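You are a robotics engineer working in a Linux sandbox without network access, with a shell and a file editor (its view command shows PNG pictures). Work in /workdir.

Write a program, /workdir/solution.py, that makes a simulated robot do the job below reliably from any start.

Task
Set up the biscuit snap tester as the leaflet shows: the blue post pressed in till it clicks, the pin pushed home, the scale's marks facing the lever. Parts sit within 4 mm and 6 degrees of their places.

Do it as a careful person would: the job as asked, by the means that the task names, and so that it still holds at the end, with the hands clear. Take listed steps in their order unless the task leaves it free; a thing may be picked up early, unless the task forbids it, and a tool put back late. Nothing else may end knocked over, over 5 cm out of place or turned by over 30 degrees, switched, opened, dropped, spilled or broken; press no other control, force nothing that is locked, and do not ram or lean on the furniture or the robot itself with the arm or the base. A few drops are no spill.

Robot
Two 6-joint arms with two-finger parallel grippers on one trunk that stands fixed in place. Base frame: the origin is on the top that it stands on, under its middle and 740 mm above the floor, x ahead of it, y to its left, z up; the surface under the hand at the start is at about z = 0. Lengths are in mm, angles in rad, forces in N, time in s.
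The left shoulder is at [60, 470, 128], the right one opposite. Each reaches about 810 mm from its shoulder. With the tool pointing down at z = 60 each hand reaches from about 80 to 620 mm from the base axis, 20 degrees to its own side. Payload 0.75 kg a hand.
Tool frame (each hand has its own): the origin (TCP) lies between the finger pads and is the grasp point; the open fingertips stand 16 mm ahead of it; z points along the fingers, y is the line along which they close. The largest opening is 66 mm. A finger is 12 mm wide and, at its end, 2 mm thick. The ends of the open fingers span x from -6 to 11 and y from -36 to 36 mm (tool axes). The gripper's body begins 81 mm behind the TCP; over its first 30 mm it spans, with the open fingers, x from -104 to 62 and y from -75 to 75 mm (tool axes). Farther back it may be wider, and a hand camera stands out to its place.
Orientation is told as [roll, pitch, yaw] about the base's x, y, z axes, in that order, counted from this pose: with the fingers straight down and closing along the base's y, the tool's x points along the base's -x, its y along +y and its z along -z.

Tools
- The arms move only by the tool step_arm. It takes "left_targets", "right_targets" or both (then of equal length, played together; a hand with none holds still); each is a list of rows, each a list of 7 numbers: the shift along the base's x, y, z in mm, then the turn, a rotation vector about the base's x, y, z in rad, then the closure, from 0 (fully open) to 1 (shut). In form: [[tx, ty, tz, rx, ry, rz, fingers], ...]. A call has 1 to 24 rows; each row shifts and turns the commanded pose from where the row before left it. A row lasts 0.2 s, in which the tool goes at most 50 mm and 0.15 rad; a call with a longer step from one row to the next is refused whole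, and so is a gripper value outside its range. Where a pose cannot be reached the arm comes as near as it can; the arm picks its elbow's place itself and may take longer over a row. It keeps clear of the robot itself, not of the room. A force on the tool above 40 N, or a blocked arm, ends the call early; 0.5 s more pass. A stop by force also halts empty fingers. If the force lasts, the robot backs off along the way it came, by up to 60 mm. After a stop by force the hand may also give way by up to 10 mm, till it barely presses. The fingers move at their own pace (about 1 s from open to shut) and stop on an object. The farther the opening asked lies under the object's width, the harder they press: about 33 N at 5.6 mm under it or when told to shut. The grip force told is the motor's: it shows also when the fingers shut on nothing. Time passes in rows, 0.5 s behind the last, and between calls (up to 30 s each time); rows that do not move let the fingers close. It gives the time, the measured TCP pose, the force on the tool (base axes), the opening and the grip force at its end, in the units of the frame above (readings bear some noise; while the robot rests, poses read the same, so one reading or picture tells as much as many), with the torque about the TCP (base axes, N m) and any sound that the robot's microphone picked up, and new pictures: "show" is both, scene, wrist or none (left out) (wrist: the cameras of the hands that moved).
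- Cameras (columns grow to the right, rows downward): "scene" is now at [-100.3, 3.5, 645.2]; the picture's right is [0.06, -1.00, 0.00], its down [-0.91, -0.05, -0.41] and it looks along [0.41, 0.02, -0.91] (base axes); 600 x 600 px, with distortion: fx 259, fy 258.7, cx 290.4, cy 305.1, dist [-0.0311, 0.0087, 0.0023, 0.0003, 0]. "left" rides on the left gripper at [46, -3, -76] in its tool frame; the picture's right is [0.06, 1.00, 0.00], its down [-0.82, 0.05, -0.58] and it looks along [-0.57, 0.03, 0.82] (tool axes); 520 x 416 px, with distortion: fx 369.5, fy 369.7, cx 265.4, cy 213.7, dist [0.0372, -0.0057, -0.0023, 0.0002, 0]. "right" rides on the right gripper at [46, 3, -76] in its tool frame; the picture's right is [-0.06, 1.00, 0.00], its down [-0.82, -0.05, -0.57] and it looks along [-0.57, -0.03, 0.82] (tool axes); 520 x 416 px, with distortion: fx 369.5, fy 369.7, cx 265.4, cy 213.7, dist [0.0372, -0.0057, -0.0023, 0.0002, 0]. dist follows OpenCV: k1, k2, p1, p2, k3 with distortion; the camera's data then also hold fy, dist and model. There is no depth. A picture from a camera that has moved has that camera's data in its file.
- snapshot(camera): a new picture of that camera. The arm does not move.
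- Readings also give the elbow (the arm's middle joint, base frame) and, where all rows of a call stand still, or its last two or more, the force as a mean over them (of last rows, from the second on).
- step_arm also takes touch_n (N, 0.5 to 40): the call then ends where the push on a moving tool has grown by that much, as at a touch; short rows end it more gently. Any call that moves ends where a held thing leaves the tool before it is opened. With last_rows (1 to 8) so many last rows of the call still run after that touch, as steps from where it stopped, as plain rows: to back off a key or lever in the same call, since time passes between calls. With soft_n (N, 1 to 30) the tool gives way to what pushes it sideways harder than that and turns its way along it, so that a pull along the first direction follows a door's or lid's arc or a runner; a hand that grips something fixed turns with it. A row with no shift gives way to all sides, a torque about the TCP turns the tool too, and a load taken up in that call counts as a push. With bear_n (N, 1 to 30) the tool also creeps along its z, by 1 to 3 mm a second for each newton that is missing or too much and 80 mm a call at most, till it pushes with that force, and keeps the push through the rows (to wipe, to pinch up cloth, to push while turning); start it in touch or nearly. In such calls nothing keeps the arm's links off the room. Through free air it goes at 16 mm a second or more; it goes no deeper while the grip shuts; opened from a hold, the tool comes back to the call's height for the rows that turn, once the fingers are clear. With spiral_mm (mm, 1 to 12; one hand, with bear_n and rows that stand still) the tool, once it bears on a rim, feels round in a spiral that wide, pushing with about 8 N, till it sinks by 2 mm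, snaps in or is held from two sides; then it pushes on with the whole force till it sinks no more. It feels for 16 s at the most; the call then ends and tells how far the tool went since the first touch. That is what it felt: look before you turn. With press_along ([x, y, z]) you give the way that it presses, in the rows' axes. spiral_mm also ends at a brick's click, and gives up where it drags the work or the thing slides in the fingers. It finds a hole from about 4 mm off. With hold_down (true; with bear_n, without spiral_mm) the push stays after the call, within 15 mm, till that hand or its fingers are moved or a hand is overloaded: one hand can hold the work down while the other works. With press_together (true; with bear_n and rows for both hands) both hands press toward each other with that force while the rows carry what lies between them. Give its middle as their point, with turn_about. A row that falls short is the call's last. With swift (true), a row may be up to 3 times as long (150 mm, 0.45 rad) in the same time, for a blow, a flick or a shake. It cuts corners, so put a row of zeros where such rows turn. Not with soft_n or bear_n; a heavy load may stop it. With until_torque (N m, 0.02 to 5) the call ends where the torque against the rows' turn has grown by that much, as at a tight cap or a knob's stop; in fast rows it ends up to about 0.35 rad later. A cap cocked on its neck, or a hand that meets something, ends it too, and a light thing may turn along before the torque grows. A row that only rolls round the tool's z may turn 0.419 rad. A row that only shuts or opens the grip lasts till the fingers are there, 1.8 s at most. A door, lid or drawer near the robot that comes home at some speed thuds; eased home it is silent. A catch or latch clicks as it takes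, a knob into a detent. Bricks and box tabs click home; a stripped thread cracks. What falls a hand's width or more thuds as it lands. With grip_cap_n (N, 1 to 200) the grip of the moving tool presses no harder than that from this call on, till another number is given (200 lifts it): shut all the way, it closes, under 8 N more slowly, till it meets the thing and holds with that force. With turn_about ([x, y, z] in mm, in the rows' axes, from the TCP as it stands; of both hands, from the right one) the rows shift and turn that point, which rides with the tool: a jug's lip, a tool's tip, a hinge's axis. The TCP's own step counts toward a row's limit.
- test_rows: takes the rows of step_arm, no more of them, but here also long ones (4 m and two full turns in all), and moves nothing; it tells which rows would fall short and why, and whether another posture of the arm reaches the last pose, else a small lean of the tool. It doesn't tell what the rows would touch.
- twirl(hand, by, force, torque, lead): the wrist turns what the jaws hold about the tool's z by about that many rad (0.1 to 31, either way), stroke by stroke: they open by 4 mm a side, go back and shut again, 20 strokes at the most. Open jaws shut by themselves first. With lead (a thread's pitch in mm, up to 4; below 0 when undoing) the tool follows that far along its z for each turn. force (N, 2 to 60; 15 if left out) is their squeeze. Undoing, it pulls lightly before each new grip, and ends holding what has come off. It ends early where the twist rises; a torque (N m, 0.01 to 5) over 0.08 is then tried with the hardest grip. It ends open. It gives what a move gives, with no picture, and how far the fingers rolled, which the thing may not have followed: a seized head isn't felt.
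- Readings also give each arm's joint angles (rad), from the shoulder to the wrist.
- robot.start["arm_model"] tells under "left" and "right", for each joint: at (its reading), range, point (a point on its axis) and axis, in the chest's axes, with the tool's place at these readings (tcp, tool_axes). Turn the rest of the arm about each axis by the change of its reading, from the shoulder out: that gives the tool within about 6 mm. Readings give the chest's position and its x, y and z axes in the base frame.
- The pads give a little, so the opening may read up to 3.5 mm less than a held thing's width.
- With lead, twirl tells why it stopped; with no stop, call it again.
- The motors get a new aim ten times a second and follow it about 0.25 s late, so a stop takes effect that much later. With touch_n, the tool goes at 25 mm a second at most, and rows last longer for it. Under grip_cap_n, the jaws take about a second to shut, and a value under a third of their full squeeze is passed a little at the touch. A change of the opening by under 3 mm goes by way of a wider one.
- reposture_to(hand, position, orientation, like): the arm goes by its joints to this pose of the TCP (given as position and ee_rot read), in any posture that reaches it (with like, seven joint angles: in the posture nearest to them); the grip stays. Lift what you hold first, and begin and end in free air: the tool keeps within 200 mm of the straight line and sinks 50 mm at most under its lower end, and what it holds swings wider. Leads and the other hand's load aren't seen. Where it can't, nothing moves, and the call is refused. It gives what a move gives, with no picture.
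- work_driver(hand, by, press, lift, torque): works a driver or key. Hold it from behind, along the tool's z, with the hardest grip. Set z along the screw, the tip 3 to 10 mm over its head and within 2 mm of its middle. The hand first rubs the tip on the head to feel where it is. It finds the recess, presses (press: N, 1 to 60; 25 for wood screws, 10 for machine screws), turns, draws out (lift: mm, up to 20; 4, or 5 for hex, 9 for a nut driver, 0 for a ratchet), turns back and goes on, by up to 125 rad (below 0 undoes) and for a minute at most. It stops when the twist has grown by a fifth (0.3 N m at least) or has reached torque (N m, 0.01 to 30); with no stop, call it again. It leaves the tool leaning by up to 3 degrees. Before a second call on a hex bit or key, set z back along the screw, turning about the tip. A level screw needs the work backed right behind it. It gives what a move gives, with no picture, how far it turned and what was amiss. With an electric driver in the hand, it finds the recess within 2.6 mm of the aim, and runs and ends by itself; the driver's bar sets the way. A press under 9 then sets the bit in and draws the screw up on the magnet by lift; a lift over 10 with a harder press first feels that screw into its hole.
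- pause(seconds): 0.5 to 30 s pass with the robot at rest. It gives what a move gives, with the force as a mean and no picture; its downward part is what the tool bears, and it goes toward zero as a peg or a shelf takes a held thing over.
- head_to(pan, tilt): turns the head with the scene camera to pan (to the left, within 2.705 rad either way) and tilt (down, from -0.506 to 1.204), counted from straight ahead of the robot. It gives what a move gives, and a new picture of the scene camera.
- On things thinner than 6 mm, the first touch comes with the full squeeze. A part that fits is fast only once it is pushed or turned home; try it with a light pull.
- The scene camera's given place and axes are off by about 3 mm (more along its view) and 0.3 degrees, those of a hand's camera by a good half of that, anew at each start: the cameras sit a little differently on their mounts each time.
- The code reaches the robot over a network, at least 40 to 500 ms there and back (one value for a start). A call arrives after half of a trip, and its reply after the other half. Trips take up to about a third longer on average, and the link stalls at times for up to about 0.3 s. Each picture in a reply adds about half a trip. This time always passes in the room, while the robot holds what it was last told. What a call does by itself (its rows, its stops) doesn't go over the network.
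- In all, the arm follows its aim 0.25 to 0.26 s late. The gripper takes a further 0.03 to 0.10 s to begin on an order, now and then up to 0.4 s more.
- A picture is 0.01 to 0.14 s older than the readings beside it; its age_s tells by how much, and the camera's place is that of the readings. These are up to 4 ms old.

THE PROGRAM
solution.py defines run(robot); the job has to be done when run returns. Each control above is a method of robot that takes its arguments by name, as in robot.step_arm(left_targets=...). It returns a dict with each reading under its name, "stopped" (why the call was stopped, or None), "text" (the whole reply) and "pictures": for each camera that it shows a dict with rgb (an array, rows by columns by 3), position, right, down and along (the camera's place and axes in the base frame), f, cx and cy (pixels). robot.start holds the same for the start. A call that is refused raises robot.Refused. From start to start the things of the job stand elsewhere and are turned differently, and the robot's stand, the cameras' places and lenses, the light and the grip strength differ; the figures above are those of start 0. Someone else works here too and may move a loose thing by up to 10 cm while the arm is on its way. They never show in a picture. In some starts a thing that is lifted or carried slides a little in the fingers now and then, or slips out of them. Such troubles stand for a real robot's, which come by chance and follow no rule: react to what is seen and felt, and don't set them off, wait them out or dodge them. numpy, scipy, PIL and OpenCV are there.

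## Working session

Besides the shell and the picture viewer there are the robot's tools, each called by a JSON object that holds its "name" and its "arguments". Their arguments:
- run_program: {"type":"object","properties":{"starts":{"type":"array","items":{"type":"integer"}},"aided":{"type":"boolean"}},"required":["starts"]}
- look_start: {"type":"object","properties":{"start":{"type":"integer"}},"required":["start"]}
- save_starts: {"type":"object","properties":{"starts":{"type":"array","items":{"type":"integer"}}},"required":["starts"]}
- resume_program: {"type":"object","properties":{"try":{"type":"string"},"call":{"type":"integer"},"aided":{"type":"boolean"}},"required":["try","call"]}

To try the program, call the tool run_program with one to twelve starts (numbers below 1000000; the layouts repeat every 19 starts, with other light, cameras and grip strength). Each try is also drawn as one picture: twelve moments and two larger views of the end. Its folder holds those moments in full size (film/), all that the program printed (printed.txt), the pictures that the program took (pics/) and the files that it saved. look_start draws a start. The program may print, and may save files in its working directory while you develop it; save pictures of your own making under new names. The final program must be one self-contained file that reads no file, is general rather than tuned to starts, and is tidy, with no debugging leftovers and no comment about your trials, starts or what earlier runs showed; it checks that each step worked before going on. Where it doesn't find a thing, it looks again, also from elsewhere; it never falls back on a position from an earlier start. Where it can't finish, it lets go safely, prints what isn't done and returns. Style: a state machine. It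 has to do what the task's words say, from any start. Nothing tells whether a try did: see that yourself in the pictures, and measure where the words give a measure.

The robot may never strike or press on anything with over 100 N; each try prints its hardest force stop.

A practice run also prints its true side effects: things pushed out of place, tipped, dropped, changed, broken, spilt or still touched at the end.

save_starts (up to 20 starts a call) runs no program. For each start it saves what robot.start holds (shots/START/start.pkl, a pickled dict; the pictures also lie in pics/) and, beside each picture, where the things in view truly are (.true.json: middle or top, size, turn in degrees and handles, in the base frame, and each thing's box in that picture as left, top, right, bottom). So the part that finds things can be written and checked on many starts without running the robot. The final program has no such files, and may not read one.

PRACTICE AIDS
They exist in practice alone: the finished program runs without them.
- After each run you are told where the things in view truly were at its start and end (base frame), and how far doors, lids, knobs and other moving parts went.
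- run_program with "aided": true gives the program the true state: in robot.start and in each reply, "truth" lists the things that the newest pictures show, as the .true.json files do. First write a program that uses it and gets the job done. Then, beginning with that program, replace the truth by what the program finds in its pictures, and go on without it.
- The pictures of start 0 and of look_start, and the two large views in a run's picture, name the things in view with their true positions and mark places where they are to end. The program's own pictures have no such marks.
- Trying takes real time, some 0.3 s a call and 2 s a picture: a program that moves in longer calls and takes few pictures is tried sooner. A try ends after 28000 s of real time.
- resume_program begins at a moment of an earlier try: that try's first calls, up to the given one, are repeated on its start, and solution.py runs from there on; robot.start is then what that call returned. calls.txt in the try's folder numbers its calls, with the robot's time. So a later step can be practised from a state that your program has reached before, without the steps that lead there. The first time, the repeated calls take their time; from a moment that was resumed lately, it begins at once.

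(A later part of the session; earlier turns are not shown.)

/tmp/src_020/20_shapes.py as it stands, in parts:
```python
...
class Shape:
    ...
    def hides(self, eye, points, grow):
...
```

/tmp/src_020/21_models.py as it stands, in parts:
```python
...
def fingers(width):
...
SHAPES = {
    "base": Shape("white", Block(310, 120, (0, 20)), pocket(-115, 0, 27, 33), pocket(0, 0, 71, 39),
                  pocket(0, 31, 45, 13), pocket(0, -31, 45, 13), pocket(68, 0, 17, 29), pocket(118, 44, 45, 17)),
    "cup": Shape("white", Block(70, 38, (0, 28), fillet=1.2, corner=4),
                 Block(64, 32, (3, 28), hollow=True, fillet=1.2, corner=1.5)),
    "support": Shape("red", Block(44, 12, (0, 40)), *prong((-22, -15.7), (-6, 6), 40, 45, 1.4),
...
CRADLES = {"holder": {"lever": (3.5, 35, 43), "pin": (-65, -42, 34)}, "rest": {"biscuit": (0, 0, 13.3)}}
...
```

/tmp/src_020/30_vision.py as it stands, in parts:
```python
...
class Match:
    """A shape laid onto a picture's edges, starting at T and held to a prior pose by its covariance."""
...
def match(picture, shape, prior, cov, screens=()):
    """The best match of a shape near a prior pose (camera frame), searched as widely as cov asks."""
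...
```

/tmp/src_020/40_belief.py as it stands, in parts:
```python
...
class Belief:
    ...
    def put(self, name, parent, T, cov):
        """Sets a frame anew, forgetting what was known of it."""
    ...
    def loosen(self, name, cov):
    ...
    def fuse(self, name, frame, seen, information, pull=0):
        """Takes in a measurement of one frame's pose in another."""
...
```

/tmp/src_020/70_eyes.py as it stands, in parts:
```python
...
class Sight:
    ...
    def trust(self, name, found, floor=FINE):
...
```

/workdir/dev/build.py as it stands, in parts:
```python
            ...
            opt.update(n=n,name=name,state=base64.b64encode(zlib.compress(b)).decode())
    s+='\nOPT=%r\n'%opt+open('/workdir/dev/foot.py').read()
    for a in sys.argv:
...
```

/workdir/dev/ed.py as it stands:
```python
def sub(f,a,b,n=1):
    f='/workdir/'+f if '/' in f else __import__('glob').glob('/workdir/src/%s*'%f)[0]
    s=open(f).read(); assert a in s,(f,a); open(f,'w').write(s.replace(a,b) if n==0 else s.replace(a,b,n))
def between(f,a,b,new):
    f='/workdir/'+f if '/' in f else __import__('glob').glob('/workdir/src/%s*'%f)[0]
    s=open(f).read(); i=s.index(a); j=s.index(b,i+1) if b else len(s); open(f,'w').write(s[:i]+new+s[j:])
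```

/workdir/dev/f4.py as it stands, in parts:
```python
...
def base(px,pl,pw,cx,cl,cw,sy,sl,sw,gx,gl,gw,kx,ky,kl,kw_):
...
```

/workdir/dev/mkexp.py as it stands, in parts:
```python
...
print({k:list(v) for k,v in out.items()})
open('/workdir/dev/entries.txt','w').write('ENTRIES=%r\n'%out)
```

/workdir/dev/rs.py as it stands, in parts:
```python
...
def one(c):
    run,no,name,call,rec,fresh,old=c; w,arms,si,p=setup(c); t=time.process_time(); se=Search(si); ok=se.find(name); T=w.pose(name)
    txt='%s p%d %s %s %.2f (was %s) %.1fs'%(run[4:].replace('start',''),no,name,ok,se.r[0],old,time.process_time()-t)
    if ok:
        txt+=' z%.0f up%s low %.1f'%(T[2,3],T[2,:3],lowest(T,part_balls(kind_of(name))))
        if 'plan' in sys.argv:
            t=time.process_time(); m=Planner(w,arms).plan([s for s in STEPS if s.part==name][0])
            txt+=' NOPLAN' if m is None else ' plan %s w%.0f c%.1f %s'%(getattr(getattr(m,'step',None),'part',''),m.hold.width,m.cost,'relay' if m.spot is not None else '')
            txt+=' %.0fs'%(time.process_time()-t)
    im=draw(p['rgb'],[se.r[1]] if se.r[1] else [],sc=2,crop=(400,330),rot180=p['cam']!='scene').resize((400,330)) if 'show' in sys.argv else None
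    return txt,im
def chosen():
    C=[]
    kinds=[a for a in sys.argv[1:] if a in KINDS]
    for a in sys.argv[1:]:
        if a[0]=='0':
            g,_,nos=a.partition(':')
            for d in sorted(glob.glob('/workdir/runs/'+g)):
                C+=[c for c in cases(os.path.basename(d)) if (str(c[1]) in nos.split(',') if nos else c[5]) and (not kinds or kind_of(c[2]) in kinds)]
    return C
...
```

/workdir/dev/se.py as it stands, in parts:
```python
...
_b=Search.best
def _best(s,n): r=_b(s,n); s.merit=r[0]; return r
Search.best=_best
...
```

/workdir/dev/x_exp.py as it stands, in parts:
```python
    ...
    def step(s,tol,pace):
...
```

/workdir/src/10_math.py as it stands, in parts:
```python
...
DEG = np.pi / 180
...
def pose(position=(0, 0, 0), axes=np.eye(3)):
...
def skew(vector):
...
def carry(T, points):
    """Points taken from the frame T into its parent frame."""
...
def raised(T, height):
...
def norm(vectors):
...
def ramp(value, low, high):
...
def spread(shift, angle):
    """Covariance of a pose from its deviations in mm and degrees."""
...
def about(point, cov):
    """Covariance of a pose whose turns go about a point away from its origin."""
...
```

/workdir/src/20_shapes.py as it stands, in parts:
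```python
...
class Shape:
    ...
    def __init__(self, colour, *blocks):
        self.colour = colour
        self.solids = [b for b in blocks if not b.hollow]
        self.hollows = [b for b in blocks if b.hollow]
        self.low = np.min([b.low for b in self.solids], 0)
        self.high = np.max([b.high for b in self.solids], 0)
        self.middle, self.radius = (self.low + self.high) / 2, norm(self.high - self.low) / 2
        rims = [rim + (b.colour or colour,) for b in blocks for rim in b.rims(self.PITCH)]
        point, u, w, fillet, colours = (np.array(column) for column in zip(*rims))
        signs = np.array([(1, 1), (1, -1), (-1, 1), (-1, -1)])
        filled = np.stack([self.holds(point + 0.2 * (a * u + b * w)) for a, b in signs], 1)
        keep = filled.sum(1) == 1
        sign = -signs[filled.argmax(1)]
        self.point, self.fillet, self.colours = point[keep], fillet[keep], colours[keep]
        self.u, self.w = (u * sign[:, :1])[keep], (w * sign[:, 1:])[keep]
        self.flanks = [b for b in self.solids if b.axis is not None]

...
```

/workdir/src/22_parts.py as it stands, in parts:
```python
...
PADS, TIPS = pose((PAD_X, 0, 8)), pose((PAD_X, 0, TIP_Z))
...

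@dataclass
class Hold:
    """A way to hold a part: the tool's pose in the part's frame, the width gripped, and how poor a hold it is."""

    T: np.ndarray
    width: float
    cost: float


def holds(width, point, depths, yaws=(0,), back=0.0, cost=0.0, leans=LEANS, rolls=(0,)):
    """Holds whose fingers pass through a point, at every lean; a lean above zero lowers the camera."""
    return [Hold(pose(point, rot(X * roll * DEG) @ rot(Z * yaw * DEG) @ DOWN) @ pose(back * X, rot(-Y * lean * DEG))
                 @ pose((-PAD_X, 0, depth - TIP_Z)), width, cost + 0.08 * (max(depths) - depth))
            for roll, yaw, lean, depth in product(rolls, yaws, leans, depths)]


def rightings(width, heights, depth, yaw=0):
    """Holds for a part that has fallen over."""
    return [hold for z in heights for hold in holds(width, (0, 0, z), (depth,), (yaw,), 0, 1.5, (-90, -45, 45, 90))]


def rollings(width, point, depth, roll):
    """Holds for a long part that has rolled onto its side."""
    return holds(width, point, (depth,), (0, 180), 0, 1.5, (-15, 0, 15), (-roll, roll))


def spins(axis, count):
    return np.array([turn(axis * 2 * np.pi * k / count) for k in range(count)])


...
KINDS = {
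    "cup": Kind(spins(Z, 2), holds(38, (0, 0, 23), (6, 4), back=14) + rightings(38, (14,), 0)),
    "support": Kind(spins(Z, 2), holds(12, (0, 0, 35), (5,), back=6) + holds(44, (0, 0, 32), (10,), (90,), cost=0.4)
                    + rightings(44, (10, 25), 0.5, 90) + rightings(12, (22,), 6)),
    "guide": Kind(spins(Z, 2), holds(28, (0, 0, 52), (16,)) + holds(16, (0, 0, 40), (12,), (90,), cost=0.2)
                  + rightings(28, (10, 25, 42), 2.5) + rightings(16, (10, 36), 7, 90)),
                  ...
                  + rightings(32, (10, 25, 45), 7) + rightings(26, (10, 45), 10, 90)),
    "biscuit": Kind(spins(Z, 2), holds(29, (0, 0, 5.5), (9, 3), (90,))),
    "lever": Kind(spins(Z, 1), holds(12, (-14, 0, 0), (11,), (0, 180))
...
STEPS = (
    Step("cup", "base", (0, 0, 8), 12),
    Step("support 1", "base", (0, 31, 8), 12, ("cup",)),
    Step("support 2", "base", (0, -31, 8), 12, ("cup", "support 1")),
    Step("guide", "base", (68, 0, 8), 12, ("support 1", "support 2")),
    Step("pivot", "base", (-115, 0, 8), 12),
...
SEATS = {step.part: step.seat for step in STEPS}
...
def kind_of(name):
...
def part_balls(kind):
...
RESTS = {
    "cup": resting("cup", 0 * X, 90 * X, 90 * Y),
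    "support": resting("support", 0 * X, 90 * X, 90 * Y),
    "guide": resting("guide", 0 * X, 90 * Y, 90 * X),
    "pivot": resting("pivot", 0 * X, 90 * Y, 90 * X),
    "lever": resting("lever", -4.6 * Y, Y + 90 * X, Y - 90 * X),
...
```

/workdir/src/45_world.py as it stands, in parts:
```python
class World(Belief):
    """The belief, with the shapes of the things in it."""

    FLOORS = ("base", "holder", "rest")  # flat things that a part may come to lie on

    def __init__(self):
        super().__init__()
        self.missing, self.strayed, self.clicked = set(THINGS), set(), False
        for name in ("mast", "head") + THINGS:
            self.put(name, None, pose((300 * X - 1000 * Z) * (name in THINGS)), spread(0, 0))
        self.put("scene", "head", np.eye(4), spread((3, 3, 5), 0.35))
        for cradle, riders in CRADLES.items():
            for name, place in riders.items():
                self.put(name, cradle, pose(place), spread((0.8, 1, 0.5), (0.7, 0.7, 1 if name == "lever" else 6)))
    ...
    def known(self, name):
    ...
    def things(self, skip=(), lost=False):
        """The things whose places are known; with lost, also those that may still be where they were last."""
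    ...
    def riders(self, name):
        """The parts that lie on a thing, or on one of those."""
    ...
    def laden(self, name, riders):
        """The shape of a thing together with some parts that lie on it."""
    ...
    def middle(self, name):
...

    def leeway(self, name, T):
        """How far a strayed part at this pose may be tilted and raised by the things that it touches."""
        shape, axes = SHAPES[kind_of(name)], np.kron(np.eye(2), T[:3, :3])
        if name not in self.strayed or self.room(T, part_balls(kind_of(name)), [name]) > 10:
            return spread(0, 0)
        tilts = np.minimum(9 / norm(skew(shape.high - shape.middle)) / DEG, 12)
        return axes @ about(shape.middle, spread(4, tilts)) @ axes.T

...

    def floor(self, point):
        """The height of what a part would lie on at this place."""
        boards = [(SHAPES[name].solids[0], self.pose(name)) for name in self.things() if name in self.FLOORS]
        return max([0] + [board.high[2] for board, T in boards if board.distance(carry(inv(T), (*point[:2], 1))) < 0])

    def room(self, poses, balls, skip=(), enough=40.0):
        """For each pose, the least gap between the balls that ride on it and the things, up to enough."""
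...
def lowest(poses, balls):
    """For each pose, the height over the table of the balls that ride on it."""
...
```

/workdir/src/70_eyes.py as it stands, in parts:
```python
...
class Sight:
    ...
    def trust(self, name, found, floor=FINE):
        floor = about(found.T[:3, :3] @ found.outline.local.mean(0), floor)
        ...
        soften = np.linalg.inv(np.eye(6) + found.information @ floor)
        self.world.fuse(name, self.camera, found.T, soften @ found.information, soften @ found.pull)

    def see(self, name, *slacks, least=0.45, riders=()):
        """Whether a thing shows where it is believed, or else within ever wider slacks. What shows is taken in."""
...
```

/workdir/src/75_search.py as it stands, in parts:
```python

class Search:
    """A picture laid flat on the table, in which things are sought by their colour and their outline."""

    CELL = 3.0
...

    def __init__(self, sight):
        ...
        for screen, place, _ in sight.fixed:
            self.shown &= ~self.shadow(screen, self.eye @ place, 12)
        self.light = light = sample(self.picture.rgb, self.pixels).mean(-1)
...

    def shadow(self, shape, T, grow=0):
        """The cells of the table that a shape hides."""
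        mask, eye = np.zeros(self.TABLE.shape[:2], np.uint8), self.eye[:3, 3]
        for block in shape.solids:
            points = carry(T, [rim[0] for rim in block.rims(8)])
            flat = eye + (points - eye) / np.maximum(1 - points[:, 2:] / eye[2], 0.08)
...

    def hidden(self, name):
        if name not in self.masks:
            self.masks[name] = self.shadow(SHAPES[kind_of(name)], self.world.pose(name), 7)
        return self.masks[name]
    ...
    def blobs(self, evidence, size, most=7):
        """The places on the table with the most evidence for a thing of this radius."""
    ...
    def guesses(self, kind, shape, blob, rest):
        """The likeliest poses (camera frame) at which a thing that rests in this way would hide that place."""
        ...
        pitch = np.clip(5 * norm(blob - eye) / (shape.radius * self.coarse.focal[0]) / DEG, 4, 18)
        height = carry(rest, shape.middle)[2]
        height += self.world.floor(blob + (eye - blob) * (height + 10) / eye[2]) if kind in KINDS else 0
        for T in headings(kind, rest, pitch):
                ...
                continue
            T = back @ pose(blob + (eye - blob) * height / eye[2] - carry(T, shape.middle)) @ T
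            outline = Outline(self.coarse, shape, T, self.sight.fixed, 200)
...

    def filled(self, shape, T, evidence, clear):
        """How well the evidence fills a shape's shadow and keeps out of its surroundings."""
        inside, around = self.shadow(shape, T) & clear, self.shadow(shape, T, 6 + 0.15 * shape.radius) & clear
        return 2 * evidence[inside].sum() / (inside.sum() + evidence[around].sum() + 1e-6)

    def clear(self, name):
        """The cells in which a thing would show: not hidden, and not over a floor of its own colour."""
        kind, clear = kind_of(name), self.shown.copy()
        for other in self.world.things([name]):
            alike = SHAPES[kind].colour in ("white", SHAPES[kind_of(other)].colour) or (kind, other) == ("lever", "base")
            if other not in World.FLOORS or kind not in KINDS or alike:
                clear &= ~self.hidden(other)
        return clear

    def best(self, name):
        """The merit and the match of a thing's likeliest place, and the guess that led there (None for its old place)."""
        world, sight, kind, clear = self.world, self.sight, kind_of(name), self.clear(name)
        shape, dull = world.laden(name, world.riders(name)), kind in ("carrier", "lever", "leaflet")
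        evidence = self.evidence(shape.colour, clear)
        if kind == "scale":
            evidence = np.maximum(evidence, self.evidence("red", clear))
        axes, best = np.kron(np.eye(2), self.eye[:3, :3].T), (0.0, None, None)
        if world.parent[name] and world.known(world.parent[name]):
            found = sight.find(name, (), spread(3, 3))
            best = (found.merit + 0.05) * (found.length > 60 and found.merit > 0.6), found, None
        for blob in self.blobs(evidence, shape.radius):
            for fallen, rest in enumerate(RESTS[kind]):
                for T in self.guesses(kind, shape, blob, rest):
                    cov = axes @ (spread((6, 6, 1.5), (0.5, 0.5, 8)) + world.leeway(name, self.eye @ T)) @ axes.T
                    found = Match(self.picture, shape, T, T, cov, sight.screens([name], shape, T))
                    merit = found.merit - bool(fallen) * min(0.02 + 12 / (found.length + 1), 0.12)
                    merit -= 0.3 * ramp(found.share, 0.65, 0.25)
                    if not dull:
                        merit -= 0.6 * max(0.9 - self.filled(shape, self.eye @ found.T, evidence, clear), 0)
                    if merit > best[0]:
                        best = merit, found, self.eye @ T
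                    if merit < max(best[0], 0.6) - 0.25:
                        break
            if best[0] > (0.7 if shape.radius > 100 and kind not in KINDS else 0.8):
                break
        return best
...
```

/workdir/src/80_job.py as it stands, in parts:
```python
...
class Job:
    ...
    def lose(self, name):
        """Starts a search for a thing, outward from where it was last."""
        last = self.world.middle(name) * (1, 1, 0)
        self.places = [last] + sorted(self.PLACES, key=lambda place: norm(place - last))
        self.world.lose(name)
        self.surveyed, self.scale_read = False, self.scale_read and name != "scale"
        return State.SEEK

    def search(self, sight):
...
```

View /workdir/pics/m.png

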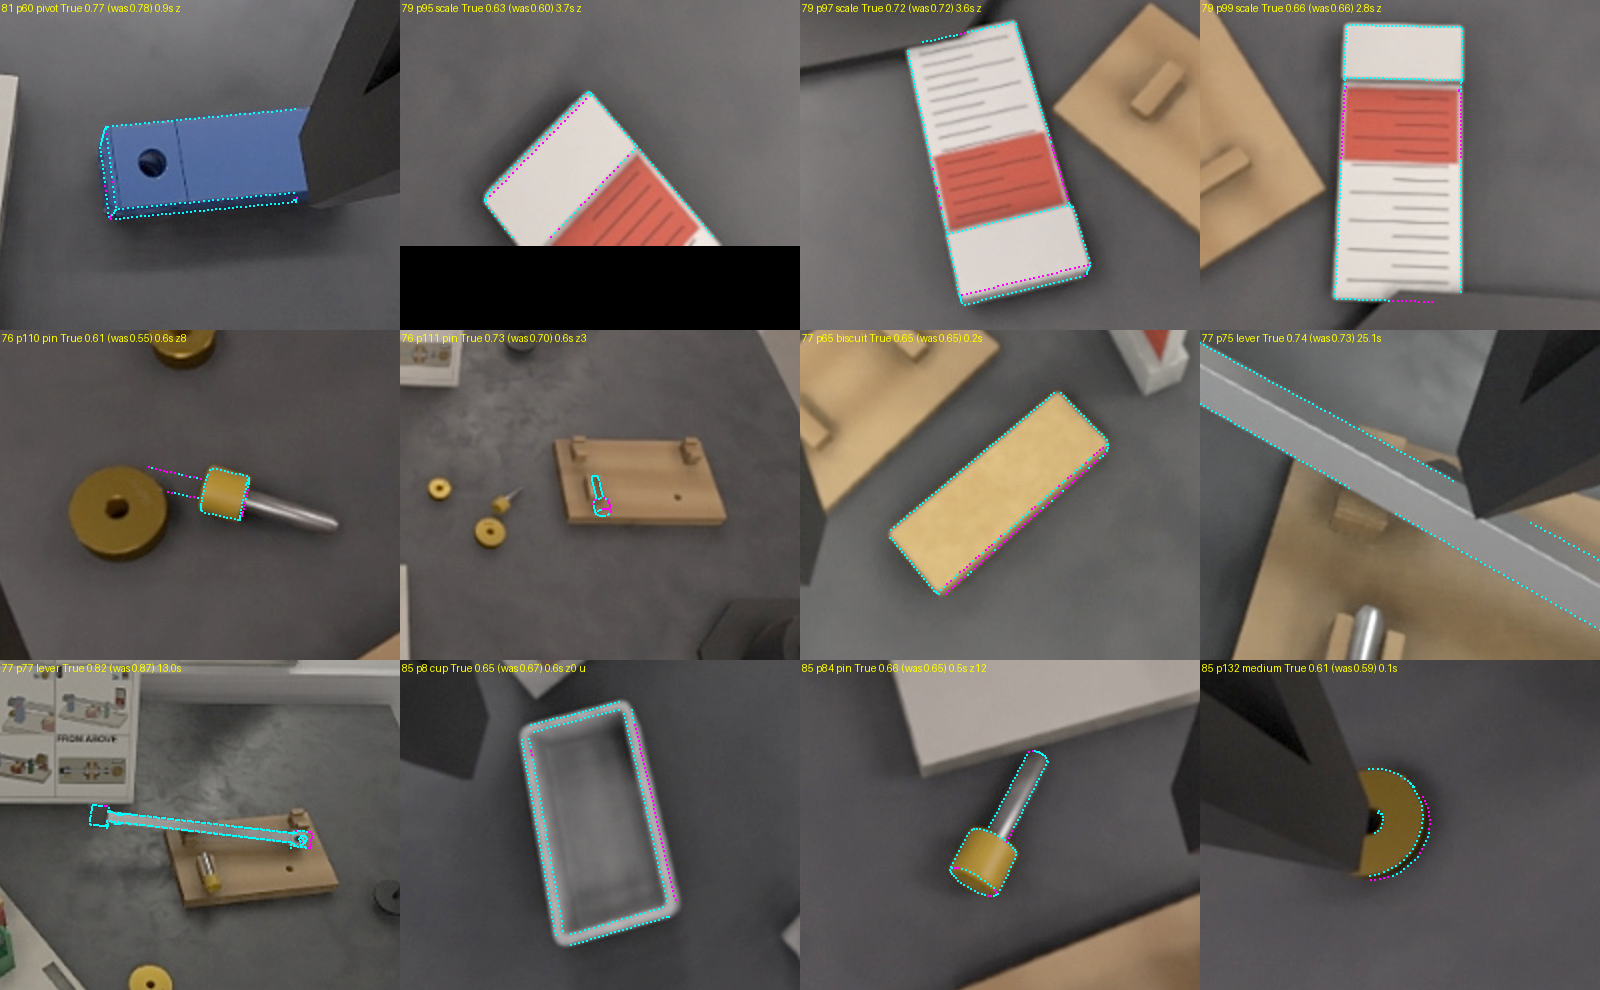

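```bash
cd /workdir && cp -r src /tmp/src_024 && cat > /tmp/e1.py <<'E'
import sys; sys.path.insert(0,'/workdir/dev')
from ed import *
# shapes: the blocks in the thing's own colour
sub('20','''        self.low = np.min([b.low for b in self.solids], 0)
''','''        self.bulk = [b for b in self.solids if b.colour in (None, colour)]
        self.low = np.min([b.low for b in self.solids], 0)
''')
sub('75','''    def shadow(self, shape, T, grow=0):
        """The cells of the table that a shape hides."""''','''    def shadow(self, blocks, T, grow=0):
        """The cells of the table that some blocks hide."""''')
sub('75','for block in shape.solids:\n            points','for block in blocks:\n            points')
sub('75','self.shadow(screen, self.eye','self.shadow(screen.solids, self.eye')
sub('75','self.shadow(SHAPES[kind_of(name)], self','self.shadow(SHAPES[kind_of(name)].solids, self')
sub('75','''        height = carry(rest, shape.middle)[2]
''','''        middle = shape.bulk[0].middle if kind == "pin" else shape.middle
        height = carry(rest, middle)[2]
''')
sub('75','- carry(T, shape.middle)) @ T','- carry(T, middle)) @ T')
between('75','    def filled(self',None,'''    def filled(self, shape, T, evidence, clear):
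        """How well the evidence fills a shape's shadow and keeps out of its surroundings."""
        inside, around = (self.shadow(shape.bulk, T, grow) & clear for grow in (0, 6 + 0.15 * shape.radius))
        return 2 * evidence[inside].sum() / (inside.sum() + evidence[around].sum() + 1e-6)

    def clear(self, name):
        """The cells in which a thing would show. A strayed part may lie on a floor, but a pale one does not show on the base."""
        floors = {"holder", "rest"} | ({"base"} if SHAPES[kind_of(name)].colour not in ("white", "metal") else set())
        skip = [name, *(floors if name in self.world.strayed else ())]
        return self.shown & ~np.any([self.hidden(other) for other in self.world.things(skip)], 0)

    def matches(self, name, shape, T):
        """Matches from a guess (camera frame): lying flat, and leaning if it may. Each comes with the leeway that it had."""
        axes, screens = np.kron(np.eye(2), self.eye[:3, :3].T), self.sight.screens([name], shape, T)
        for leeway in self.world.leeways(name, self.eye @ T):
            cov = axes @ (spread((6, 6, 1.5), (0.5, 0.5, 8)) + leeway) @ axes.T
            yield Match(self.picture, shape, T, T, cov, screens), leeway

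    def best(self, name):
        """A thing's likeliest place."""
        world, kind, clear = self.world, kind_of(name), self.clear(name)
        shape, best = world.laden(name, world.riders(name)), Find(0.0)
        evidence = self.evidence(shape.colour, clear)
        if kind == "scale":
            evidence = np.maximum(evidence, self.evidence("red", clear))

        def merit(found, fallen, leaning):
            flaws = fallen * min(0.02 + 12 / (found.length + 1), 0.12) + 0.07 * leaning
            flaws += 0.3 * ramp(found.share - 0.2 * (name in world.strayed), 0.65, 0.25)
            if kind not in ("carrier", "lever", "leaflet"):
                flaws += 0.6 * max(0.9 - self.filled(shape, self.eye @ found.T, evidence, clear), 0)
            return found.merit - flaws

        if self.sight.camera != "scene" and world.parent[name] and world.known(world.parent[name]):
            found = self.sight.find(name, (), spread(3, 3))
            best = Find((found.merit + 0.05) * (found.length > 60 and found.merit > 0.6), found)
        for blob in self.blobs(evidence, shape.radius):
            for k, rest in enumerate(RESTS[kind]):
                for T in self.guesses(kind, shape, blob, rest):
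                    new = max(Find(merit(found, k > 0, leeway.any()), found, self.eye @ T, leeway)
                              for found, leeway in self.matches(name, shape, T))
                    best = max(best, new)
                    if new.merit < max(best.merit, 0.6) - 0.25:
                        break
            if best.merit > (0.7 if shape.radius > 100 and kind not in KINDS else 0.8):
                break
        return best

    def find(self, name):
        """Whether a thing shows anywhere in the picture. If so, it is believed there."""
        world, best = self.world, self.best(name)
        if best.merit < (0.68 if name == "carrier" else 0.56):
            return False
        if best.guess is None:
            world.missing.discard(name)
            world.loosen(name, spread(2, 2))
        else:
            world.stand(name, best.guess, 10, 15)
            world.loosen(name, best.leeway)
        self.sight.trust(name, best.match)
        world.loosen(name, spread((2, 2, 0), (0, 0, 80 / SHAPES[kind_of(name)].radius)) + 0.3 * best.leeway)
        self.masks.pop(name, None)
        return True
''')
sub('75','''class Search:''','''@dataclass
class Find:
    """A place where a thing may be: its match, the guess that led there (None for its old place) and that guess's leeway."""

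    merit: float
    match: Match = None
    guess: np.ndarray = None
    leeway: np.ndarray = 0

    def __gt__(self, other):
        return self.merit > other.merit


class Search:''')
between('45','    def leeway(self','    def floor(self','''    def leeways(self, name, T):
        """How far a thing at this pose may be tilted and raised: not at all, or by what a strayed part touches."""
        shape, axes = SHAPES[kind_of(name)], np.kron(np.eye(2), T[:3, :3])
        yield spread(0, 0)
        if name in self.strayed and self.room(T, part_balls(kind_of(name)), [name]) < 10:
            tilts = np.minimum(9 / norm(skew(shape.high - shape.middle)) / DEG, 12)
            yield axes @ about(shape.middle, spread(4, tilts)) @ axes.T

    def stand(self, name, T, shift, angle):
        """Puts a thing on the table, known to within a shift (mm) and a turn (degrees)."""
        self.put(name, None, T, spread((shift, shift, 0.15), (0.1, 0.1, angle)))
        self.missing.discard(name)

    def settle(self, name):
        """No strayed part lies deeper than the table: where it seems so, the belief is put right."""
        if name in self.strayed and self.parent[name] is None:
            sunk = -lowest(self.pose(name), part_balls(kind_of(name)))
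            self.fuse(name, None, raised(self.pose(name), sunk), spread(3 * Z * (sunk > 0.3), 0))

    def lose(self, name):
        """Marks a thing as missing. Lost near its cradle or its seat, it may well lie in there."""
        self.missing.add(name)
        self.strayed |= {name} & set(SEATS)
        haunts = [(cradle, riders[name], 120) for cradle, riders in CRADLES.items() if name in riders]
        for host, place, near in haunts + [(step.host, step.seat, 60) for step in STEPS if step.part == name]:
            if norm((self.pose(name, host)[:3, 3] - place)[:2]) < near:
                self.put(name, host, pose(place), spread(1, 1.5))

''')
sub('45','''    FLOORS = ("base", "holder", "rest")  # flat things that a part may come to lie on

''','')
sub('45','if name in self.FLOORS]','if name in ("base", *CRADLES)]')
sub('75','floors = {"holder", "rest"} | ({"base"} if SHAPES[kind_of(name)].colour not in ("white", "metal") else set())','floors = [*CRADLES] + ["base"] * (SHAPES[kind_of(name)].colour not in ("white", "metal"))')
sub('75','skip = [name, *(floors if name in self.world.strayed else ())]','skip = [name] + floors * (name in self.world.strayed)')
sub('70','''soften @ found.pull)
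''','''soften @ found.pull)
        self.world.settle(name)
''')
# haunts: the seat first, and only one
sub('45','''        haunts = [(cradle, riders[name], 120) for cradle, riders in CRADLES.items() if name in riders]
        for host, place, near in haunts + [(step.host, step.seat, 60) for step in STEPS if step.part == name]:
            if norm((self.pose(name, host)[:3, 3] - place)[:2]) < near:
                self.put(name, host, pose(place), spread(1, 1.5))
''','''        haunts = [(step.host, step.seat, 60) for step in STEPS if step.part == name]
        for host, place, near in haunts + [(cradle, riders[name], 120) for cradle, riders in CRADLES.items() if name in riders]:
            if norm((self.pose(name, host)[:3, 3] - place)[:2]) < near:
                self.put(name, host, pose(place), spread(1, 1.5))
                break
''')
sub('80','''        last = self.world.middle(name) * (1, 1, 0)
        self.places = [last] + sorted(self.PLACES, key=lambda place: norm(place - last))
        self.world.lose(name)
''','''        self.world.lose(name)
        last = self.world.middle(name) * (1, 1, 0)
        self.places = [last] + sorted(self.PLACES, key=lambda place: norm(place - last))
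''')
sub('dev/rs.py','se.r[0]','se.r.merit'); sub('dev/rs.py','se.r[1]','se.r.match',0)
sub('dev/rs.py',"txt+=' z%.0f","txt+=' sh%.2f%s'%(se.r.match.share,'L'*bool(np.any(se.r.leeway))+'H'*(se.r.guess is None))+' z%.0f")
sub('dev/se.py','s.merit=r[0]','s.merit=r.merit'); sub('dev/foot.py','s.merit=r[0]','s.merit=r.merit')
E
python3 /tmp/e1.py; export OMP_NUM_THREADS=1 OPENBLAS_NUM_THREADS=1; cd dev; time python3 rs.py plan '024*' '021*' | sed -E 's/  */ /g; s/True/T/; s/support/sup/; s/\[ /[/; s/0\././g' | cut -c1-120
```

```text
76 p20 cup T .90 (was .91) 1.1s sh1.00 z19 up[-. 1. .] low .0 NOPLAN 2s
76 p26 sup 1 T .86 (was .89) .3s sh.82 z-0 up[. -. 1.] low -.0 plan w12 c.0 0s
76 p35 sup 2 T .85 (was .85) .4s sh1.00 z6 up[-. 1. -.] low -.0 plan w44 c11.3 relay 3s
76 p52 guide T .88 (was .89) .7s sh1.00 z8 up[-1. . -.] low -.0 plan w28 c8.4 relay 2s
76 p75 pivot T .80 (was .84) .9s sh.80 z33 up[-1. . -.] low 2.0 plan w32 c8.9 relay 2s
76 p88 biscuit T .95 (was .95) .4s sh1.00H z11 up[.01 .02 1. ] low 9.7 plan w29 c.7 0s
76 p96 lever T .78 (was .91) 66.4s sh.87L z36 up[-.06 .97 .25] low 15.2 plan w22 c13.6 relay 4s
76 p110 pin T .71 (was .55) .6s sh1.00 z9 up[-. -.13 .99] low .2 plan w18 c4.3 relay 6s
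77 p8 cup T .91 (was .93) .6s sh.83 z-0 up[. -. 1.] low -.0 plan w38 c.7 0s
77 p17 sup 1 T .79 (was .81) .4s sh1.00 z0 up[. . 1.] low .0 plan w12 c1.3 0s
77 p26 sup 2 T .76 (was .91) .4s sh.68 z-0 up[. . 1.] low -.0 plan w44 c1.1 0s
77 p35 guide T .85 (was .85) .8s sh.95 z8 up[-1. -. -.] low -.0 plan w28 c7.2 relay 3s
77 p48 pivot T .75 (was .80) 1.0s sh.76 z13 up[-1. -. -.] low -.0 plan w32 c11.0 relay 3s
77 p65 biscuit T .65 (was .65) .5s sh1.00 z0 up[. -. 1.] low .0 plan w29 c1.7 0s
77 p75 lever False .54 (was .73) 24.2s
78 p9 cup T .90 (was .90) .5s sh1.00 z-0 up[-. . 1.] low -.0 plan w38 c.8 0s
78 p19 sup 1 T .87 (was .96) .6s sh.73 z-0 up[-. -. 1.] low -.0 plan w44 c1.3 0s
78 p32 sup 2 T .75 (was .75) .3s sh1.00 z6 up[. 1. .] low -.0 plan w44 c12.3 relay 3s
78 p43 sup 2 T .79 (was .92) .5s sh1.00 z0 up[. -. 1.] low .0 plan w44 c1.3 0s
78 p52 guide T .91 (was .91) .9s sh.97 z8 up[-1. -. -.] low -.1 NOPLAN 2s
79 p9 cup T .81 (was .82) .6s sh.98 z-0 up[-. -. 1.] low -.0 plan w38 c.5 0s
79 p18 sup 1 T .81 (was .82) .4s sh1.00 z6 up[-. 1. .] low -.0 plan w44 c12.0 relay 2s
79 p38 sup 2 T .87 (was .87) .4s sh1.00 z0 up[-. -. 1.] low .0 plan w44 c1.0 0s
79 p48 guide T .84 (was .85) .6s sh1.00 z-0 up[. -. 1.] low -.0 plan w28 c.0 0s
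79 p57 pivot T .77 (was .78) .8s sh1.00 z-0 up[-. . 1.] low -.1 plan w32 c.6 0s
79 p66 biscuit T .96 (was .96) .4s sh1.00H z11 up[. .04 1. ] low 9.5 plan w29 c1.3 0s
79 p76 lever T 1.00 (was 1.00) 1.9s sh.87H z43 up[-.01 -.01 1. ] low 22.2 plan w12 c.0 0s
79 p85 pin T .77 (was .79) .8s sh1.00H z32 up[-. -.01 1. ] low 23.5 plan w18 c1.5 0s
79 p95 scale False .41 (was .60) 3.8s
79 p102 carrier T .72 (was .72) 3.4s sh1.00 z-0 up[. . 1.] low -.0 plan w8 c4.2 relay 0s
79 p117 large T .69 (was .71) .2s sh.83L z11 up[-.42 -.08 .9 ] low -.1 plan w50 c4.7 relay 1s
79 p129 medium T .83 (was .84) .1s sh1.00 z-0 up[. . 1.] low -.0 plan w37 c2.3 1s
79 p137 small T .77 (was .76) .1s sh.91 z-0 up[. -. 1.] low -.0 plan w28 c3.3 0s
80 p9 cup T .87 (was .87) .6s sh1.00 z-0 up[. . 1.] low -.0 plan w38 c.7 0s
80 p18 sup 1 T .88 (was .89) .4s sh1.00 z0 up[-. -. 1.] low -.0 plan w44 c1.2 0s
80 p27 sup 2 T .87 (was .88) .4s sh1.00 z0 up[-. -. 1.] low -.0 plan w44 c1.2 0s
80 p36 guide T .58 (was .76) .7s sh.63 z8 up[-1. . .] low -.0 NOPLAN 3s
81 p23 cup False .37 (was .49) 1.9s
81 p31 sup 1 T .90 (was .90) .4s sh1.00 z-0 up[. . 1.] low -.0 plan w12 c.2 0smultiprocessing.pool.RemoteTraceback: 
"""
Traceback (most recent call last):
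  File "/workdir/dev/rs.py", line 42, in one
    t=time.process_time(); m=Planner(w,arms).plan([s for s in STEPS if s.part==name][0])
                                                  ~~~~~~~~~~~~~~~~~~~~~~~~~~~~~~~~~~^^^
IndexError: list index out of range
"""

The above exception was the direct cause of the following exception:

Traceback (most recent call last):
  File "/workdir/dev/rs.py", line 58, in <module>
    for t,im in Pool(2).imap(one,chosen(),3): print(t,flush=True); ims.append(im); lab.append(t[:40])
                ~~~~~~~~~~~~^^^^^^^^^^^^^^^^
IndexError: list index out of range

real	1m34.280s
user	3m1.050s
sys	0m5.180s
```

```bash
cd /workdir && cat > /tmp/e2.py <<'E'
import sys; sys.path.insert(0,'/workdir/dev')
from ed import *
sub('dev/rs.py',"and (not kinds or kind_of(c[2]) in kinds)","and kind_of(c[2]) in (kinds or KINDS)")
between('22','def rightings','def rollings','''def rightings(width, heights, depth, yaw=0):
    """Holds for a part that has fallen over."""
    leans = [way * lean for way in (-1, 1) for lean in (45, 67, 90, 120)]
    return [hold for z in heights for hold in holds(width, (0, 0, z), (depth,), (yaw,), 0, 1.5, leans)]


def pinches():
    """Holds on an end wall of the cup, for when it lies on its side."""
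    return [hold for side, way in product((-1, 1), repeat=2)
            for hold in holds(3, (33.5, 6 * side, 23), (2,), (90 * way,), 0, 1.5, (-45 * side * way,))]


''')
sub('22','rightings(38, (14,), 0)),','rightings(38, (14,), 0) + pinches()),')
sub('22','(0, 0, 5.5), (9, 3), (90,)','(0, 0, 5.5), (9, 3, 1), (90,)')
E
python3 /tmp/e2.py; cat > dev/rq <<'E'
#!/bin/bash
export OMP_NUM_THREADS=1 OPENBLAS_NUM_THREADS=1; cd /workdir/dev; python3 rs.py "$@" | sed -E 's/  */ /g; s/True/T/; s/support/sup/; s/\[ /[/; s/([^0-9])0\./\1./g; s/ -?\.([] ])/ 0\1/g; s/up\[-?\. 0 1\.\]/UP/; s/ low -?\.[01]//; s/ sh1.00/ /' | cut -c1-130
E
chmod +x dev/rq; cd dev; cat > /tmp/t.py <<'E'
import sys; sys.path.insert(0,'/workdir/dev')
from lib import *
for h in pinches():
    for w in (3,23):
        pts=carry(h.T,fingers(w+.6).point); print(h.T[:3,2],carry(h.T,TIPS[:3,3]),SHAPES['cup'].holds(pts).sum(),end=' | ')
    print()
E
python3 /tmp/t.py; time ./rq plan '024*8[1-9]' '024*90' '021*' '024*76:20' '024*78:52' '024*80:36,37' '024*81:24' '024*79:97,99' '024*77:77'| grep -v "UP plan"
```

```text
[-0.    0.71 -0.71] [33.5  -4.59 21.59] 5 | [-0.    0.71 -0.71] [33.5  -4.59 21.59] 5 | 
[ 0.    0.71 -0.71] [33.5  -4.59 21.59] 4 | [ 0.    0.71 -0.71] [33.5  -4.59 21.59] 4 | 
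[ 0.   -0.71 -0.71] [33.5   4.59 21.59] 4 | [ 0.   -0.71 -0.71] [33.5   4.59 21.59] 4 | 
[-0.   -0.71 -0.71] [33.5   4.59 21.59] 5 | [-0.   -0.71 -0.71] [33.5   4.59 21.59] 5 | 
81 p23 cup False .37 (was .49) 2.0s
81 p60 pivot T .69 (was .78) .9s sh.80 z16 up[. 1. 0] plan w26 c6.2 relay 4s
82 p18 sup 1 False .00 (was .00) .0s
82 p28 sup 2 T .74 (was .76) .7s  z6 up[-. 1. 0] plan w44 c7.4 2s
82 p47 pivot T .76 (was .82) 1.5s L z36 up[.05 1. .01] low 19.1 plan w26 c5.7 3s
84 p18 sup 1 T .73 (was .80) .4s sh.95 z6 up[-. 1. 0] plan w44 c8.0 relay 2s
84 p27 sup 1 T .62 (was .74) .4s  z6 up[. 1. 0] plan w44 c12.0 relay 3s
84 p54 guide T .60 (was .78) .9s sh.51 z8 up[-1. 0 .] plan w28 c11.9 relay 3s
85 p46 pivot T .73 (was .74) .9s  z16 up[-. 1. 0] plan w26 c9.7 relay 3s
85 p66 biscuit T .97 (was .97) .4s H z12 up[.01 .04 1. ] low 9.9 plan w29 c1.4 0s
85 p74 lever T .96 (was .87) 12.2s sh.61H z42 up[.01 -.01 1. ] low 21.4 plan w12 c1.8 0s
85 p84 pin T .82 (was .65) .8s  z9 up[. -.13 .99] low .2 plan w18 c4.1 relay 6s
85 p113 carrier T .69 (was .69) 3.3s  z2 up[-. .48 .88] plan w8 c1.1 0s
85 p132 medium False .46 (was .59) .1s
86 p10 cup False .55 (was .70) .5s
86 p19 sup 1 T .82 (was .82) .3s  z6 up[. 1. 0] plan w44 c12.5 relay 2s
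86 p39 sup 2 T .76 (was .82) .5s sh.90L z12 up[.28 .96 .01] plan w44 c13.5 relay 3s
86 p56 guide T .85 (was .88) .8s  z14 up[. 1. 0] plan w16 c9.7 relay 3s
86 p84 biscuit T .80 (was .00) .4s H z11 up[-.1 .01 .99] low 8.9 plan w29 c1.0 0s
89 p17 sup 1 T .80 (was .81) .4s  z22 up[-1. 0 .] plan w12 c6.8 2s
89 p37 guide T .85 (was .85) .8s  z8 up[-1. 0 -.] plan w28 c6.6 relay 4s
90 p28 sup 2 T .64 (was .68) .7s sh.63 z20 UP low 20.0 plan w44 c1.1 0s
90 p38 guide T .90 (was .91) 1.4s  z14 up[-. 1. 0] NOPLAN 3s
49 p59 pin T .73 (was .56) .2s  z9 up[-. -.13 .99] low .2 plan w18 c1.2 0s
53 p29 guide T .74 (was .74) .7s  z8 up[-1. 0 -.] plan w28 c6.5 relay 4s
68 p50 lever T .68 (was .55) 45.8s sh.70 z30 up[-.01 1. 0 ] low 18.0 plan w22 c15.4 relay 3s
69 p14 sup 1 False .54 (was .70) .3s
76 p20 cup T .90 (was .91) 1.1s  z19 up[-. 1. 0] plan w3 c5.9 2s
78 p52 guide T .91 (was .91) .9s sh.97 z8 up[-1. 0 -.] NOPLAN 3s
80 p36 guide T .58 (was .76) .6s sh.63 z8 up[-1. 0 .] plan w28 c11.9 relay 4s
80 p37 guide T .84 (was .87) .7s  z8 up[-1. 0 -.] plan w28 c11.9 relay 4s
81 p24 cup T .77 (was .81) .9s  z19 up[-. 1. 0] NOPLAN 2s
79 p97 scale T .67 (was .72) 3.8s sh.98 z9 up[. -1. -.06] plan w44 c12.4 relay 2s
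79 p99 scale T .70 (was .66) 2.9s sh.96 z9 up[. 1. -.06] plan w44 c12.4 relay 2s
77 p77 lever T .77 (was .87) 16.2s sh.81L z24 up[.06 .61 .79] low .2 NOPLAN 2s
real	1m40.501s
user	3m4.576s
sys	0m9.643s
```

```bash
cd /workdir && sed -i 's/(-45 \* side \* way,)/(45 * side * way,)/' src/22_parts.py && cd dev && python3 /tmp/t.py; ./rq plan show '024*76:20' '024*78:52' '024*81:24' '024*90:38' '024*77:77,78' '024*76:96,101'; grep -n "lever" ../runs/024_start77/log.txt | sed -n '/DROP/,$p' | cut -c1-150 | head -20
```

```text
[ 0.   -0.71 -0.71] [33.5  -7.41 21.59] 0 | [ 0.   -0.71 -0.71] [33.5  -7.41 21.59] 0 | 
[-0.   -0.71 -0.71] [33.5  -7.41 21.59] 0 | [-0.   -0.71 -0.71] [33.5  -7.41 21.59] 0 | 
[-0.    0.71 -0.71] [33.5   7.41 21.59] 0 | [-0.    0.71 -0.71] [33.5   7.41 21.59] 0 | 
[ 0.    0.71 -0.71] [33.5   7.41 21.59] 0 | [ 0.    0.71 -0.71] [33.5   7.41 21.59] 0 | 
76 p20 cup T .90 (was .91) 1.1s  z19 up[-. 1. 0] plan w3 c6.8 2s
78 p52 guide T .91 (was .91) .9s sh.97 z8 up[-1. 0 -.] NOPLAN 3s
81 p24 cup T .77 (was .81) .9s  z19 up[-. 1. 0] NOPLAN 2s
90 p38 guide T .90 (was .91) 1.3s  z14 up[-. 1. 0] NOPLAN 3s
77 p77 lever T .77 (was .87) 15.8s sh.81L z24 up[.06 .61 .79] low .2 NOPLAN 2s
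77 p78 lever T .66 (was .71) 24.5s sh.88L z38 up[.12 .29 .95] low 9.4 plan w12 c5.3 2s
76 p96 lever T .78 (was .91) 66.3s sh.87L z36 up[-.06 .97 .25] low 15.2 plan w22 c13.6 relay 4s
76 p101 lever T .82 (was .82) 10.9s sh.94 z20 up[.08 0 1. ] plan w12 c2.0 0s
531: 375   807   DROP lever row 8 of 19 at [436.8 -88.2 145.6] low 102
532: 377   809 RECOVER lever right
534: 380   814 SEEK lever right
535: 382   818    search p75 lever True 0.73 [ 439.9 -174.1   26.5] up -0.42 33.4s
536: 382   818 CHOOSE lever right
537: 382   818 SEEK lever right
538: 384   851    see#235 p76 lever wide sc 0.46 sur 13 len 848 [-5.3  6.7  2.9  6.6 -8.6 -2.6] 0.8s
539: 384   851    search p76 lever False 0.34  up 1.00 28.7s
540: 384   851 SURVEY lever right
541: 387   885    see#236 p77 lever wide sc 0.51 sur 3 len 384 [ 0.8 -5.6 -3.1  0.5  1.7 -1.4] 0.4s
542: 387   885    search p77 lever True 0.87 [ 449.1 -164.8   23.8] up 0.78 15.6s
543: 387   885 CHOOSE lever right
544: 387   885 SEEK lever right
545: 389   906    search p78 lever True 0.71 [ 432.9 -190.3   36.9] up 0.95 25.0s
546: 389   906 CHOOSE lever right
547: 389   906   plan lever right w 12 lean 27 cost 5.7 [ 433.9 -204.9   41.5] spot None
548: 389   906 APPROACH lever right
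549: 391   939    see#237 p79 lever  sc 0.59 sur 16 len 658 [-6.8  0.9 13.3 -8.  -1.2  0.3] 1.3s
550: 391   939    see#238 p79 lever wide sc 0.52 sur 10 len 579 [-4.1  0.2  8.  -8.2 -6.3  0.6] 2.0s
553: 391   939   plan lever right w 12 lean 26 cost 3.6 [ 435.1 -208.8   52.2] spot None
```

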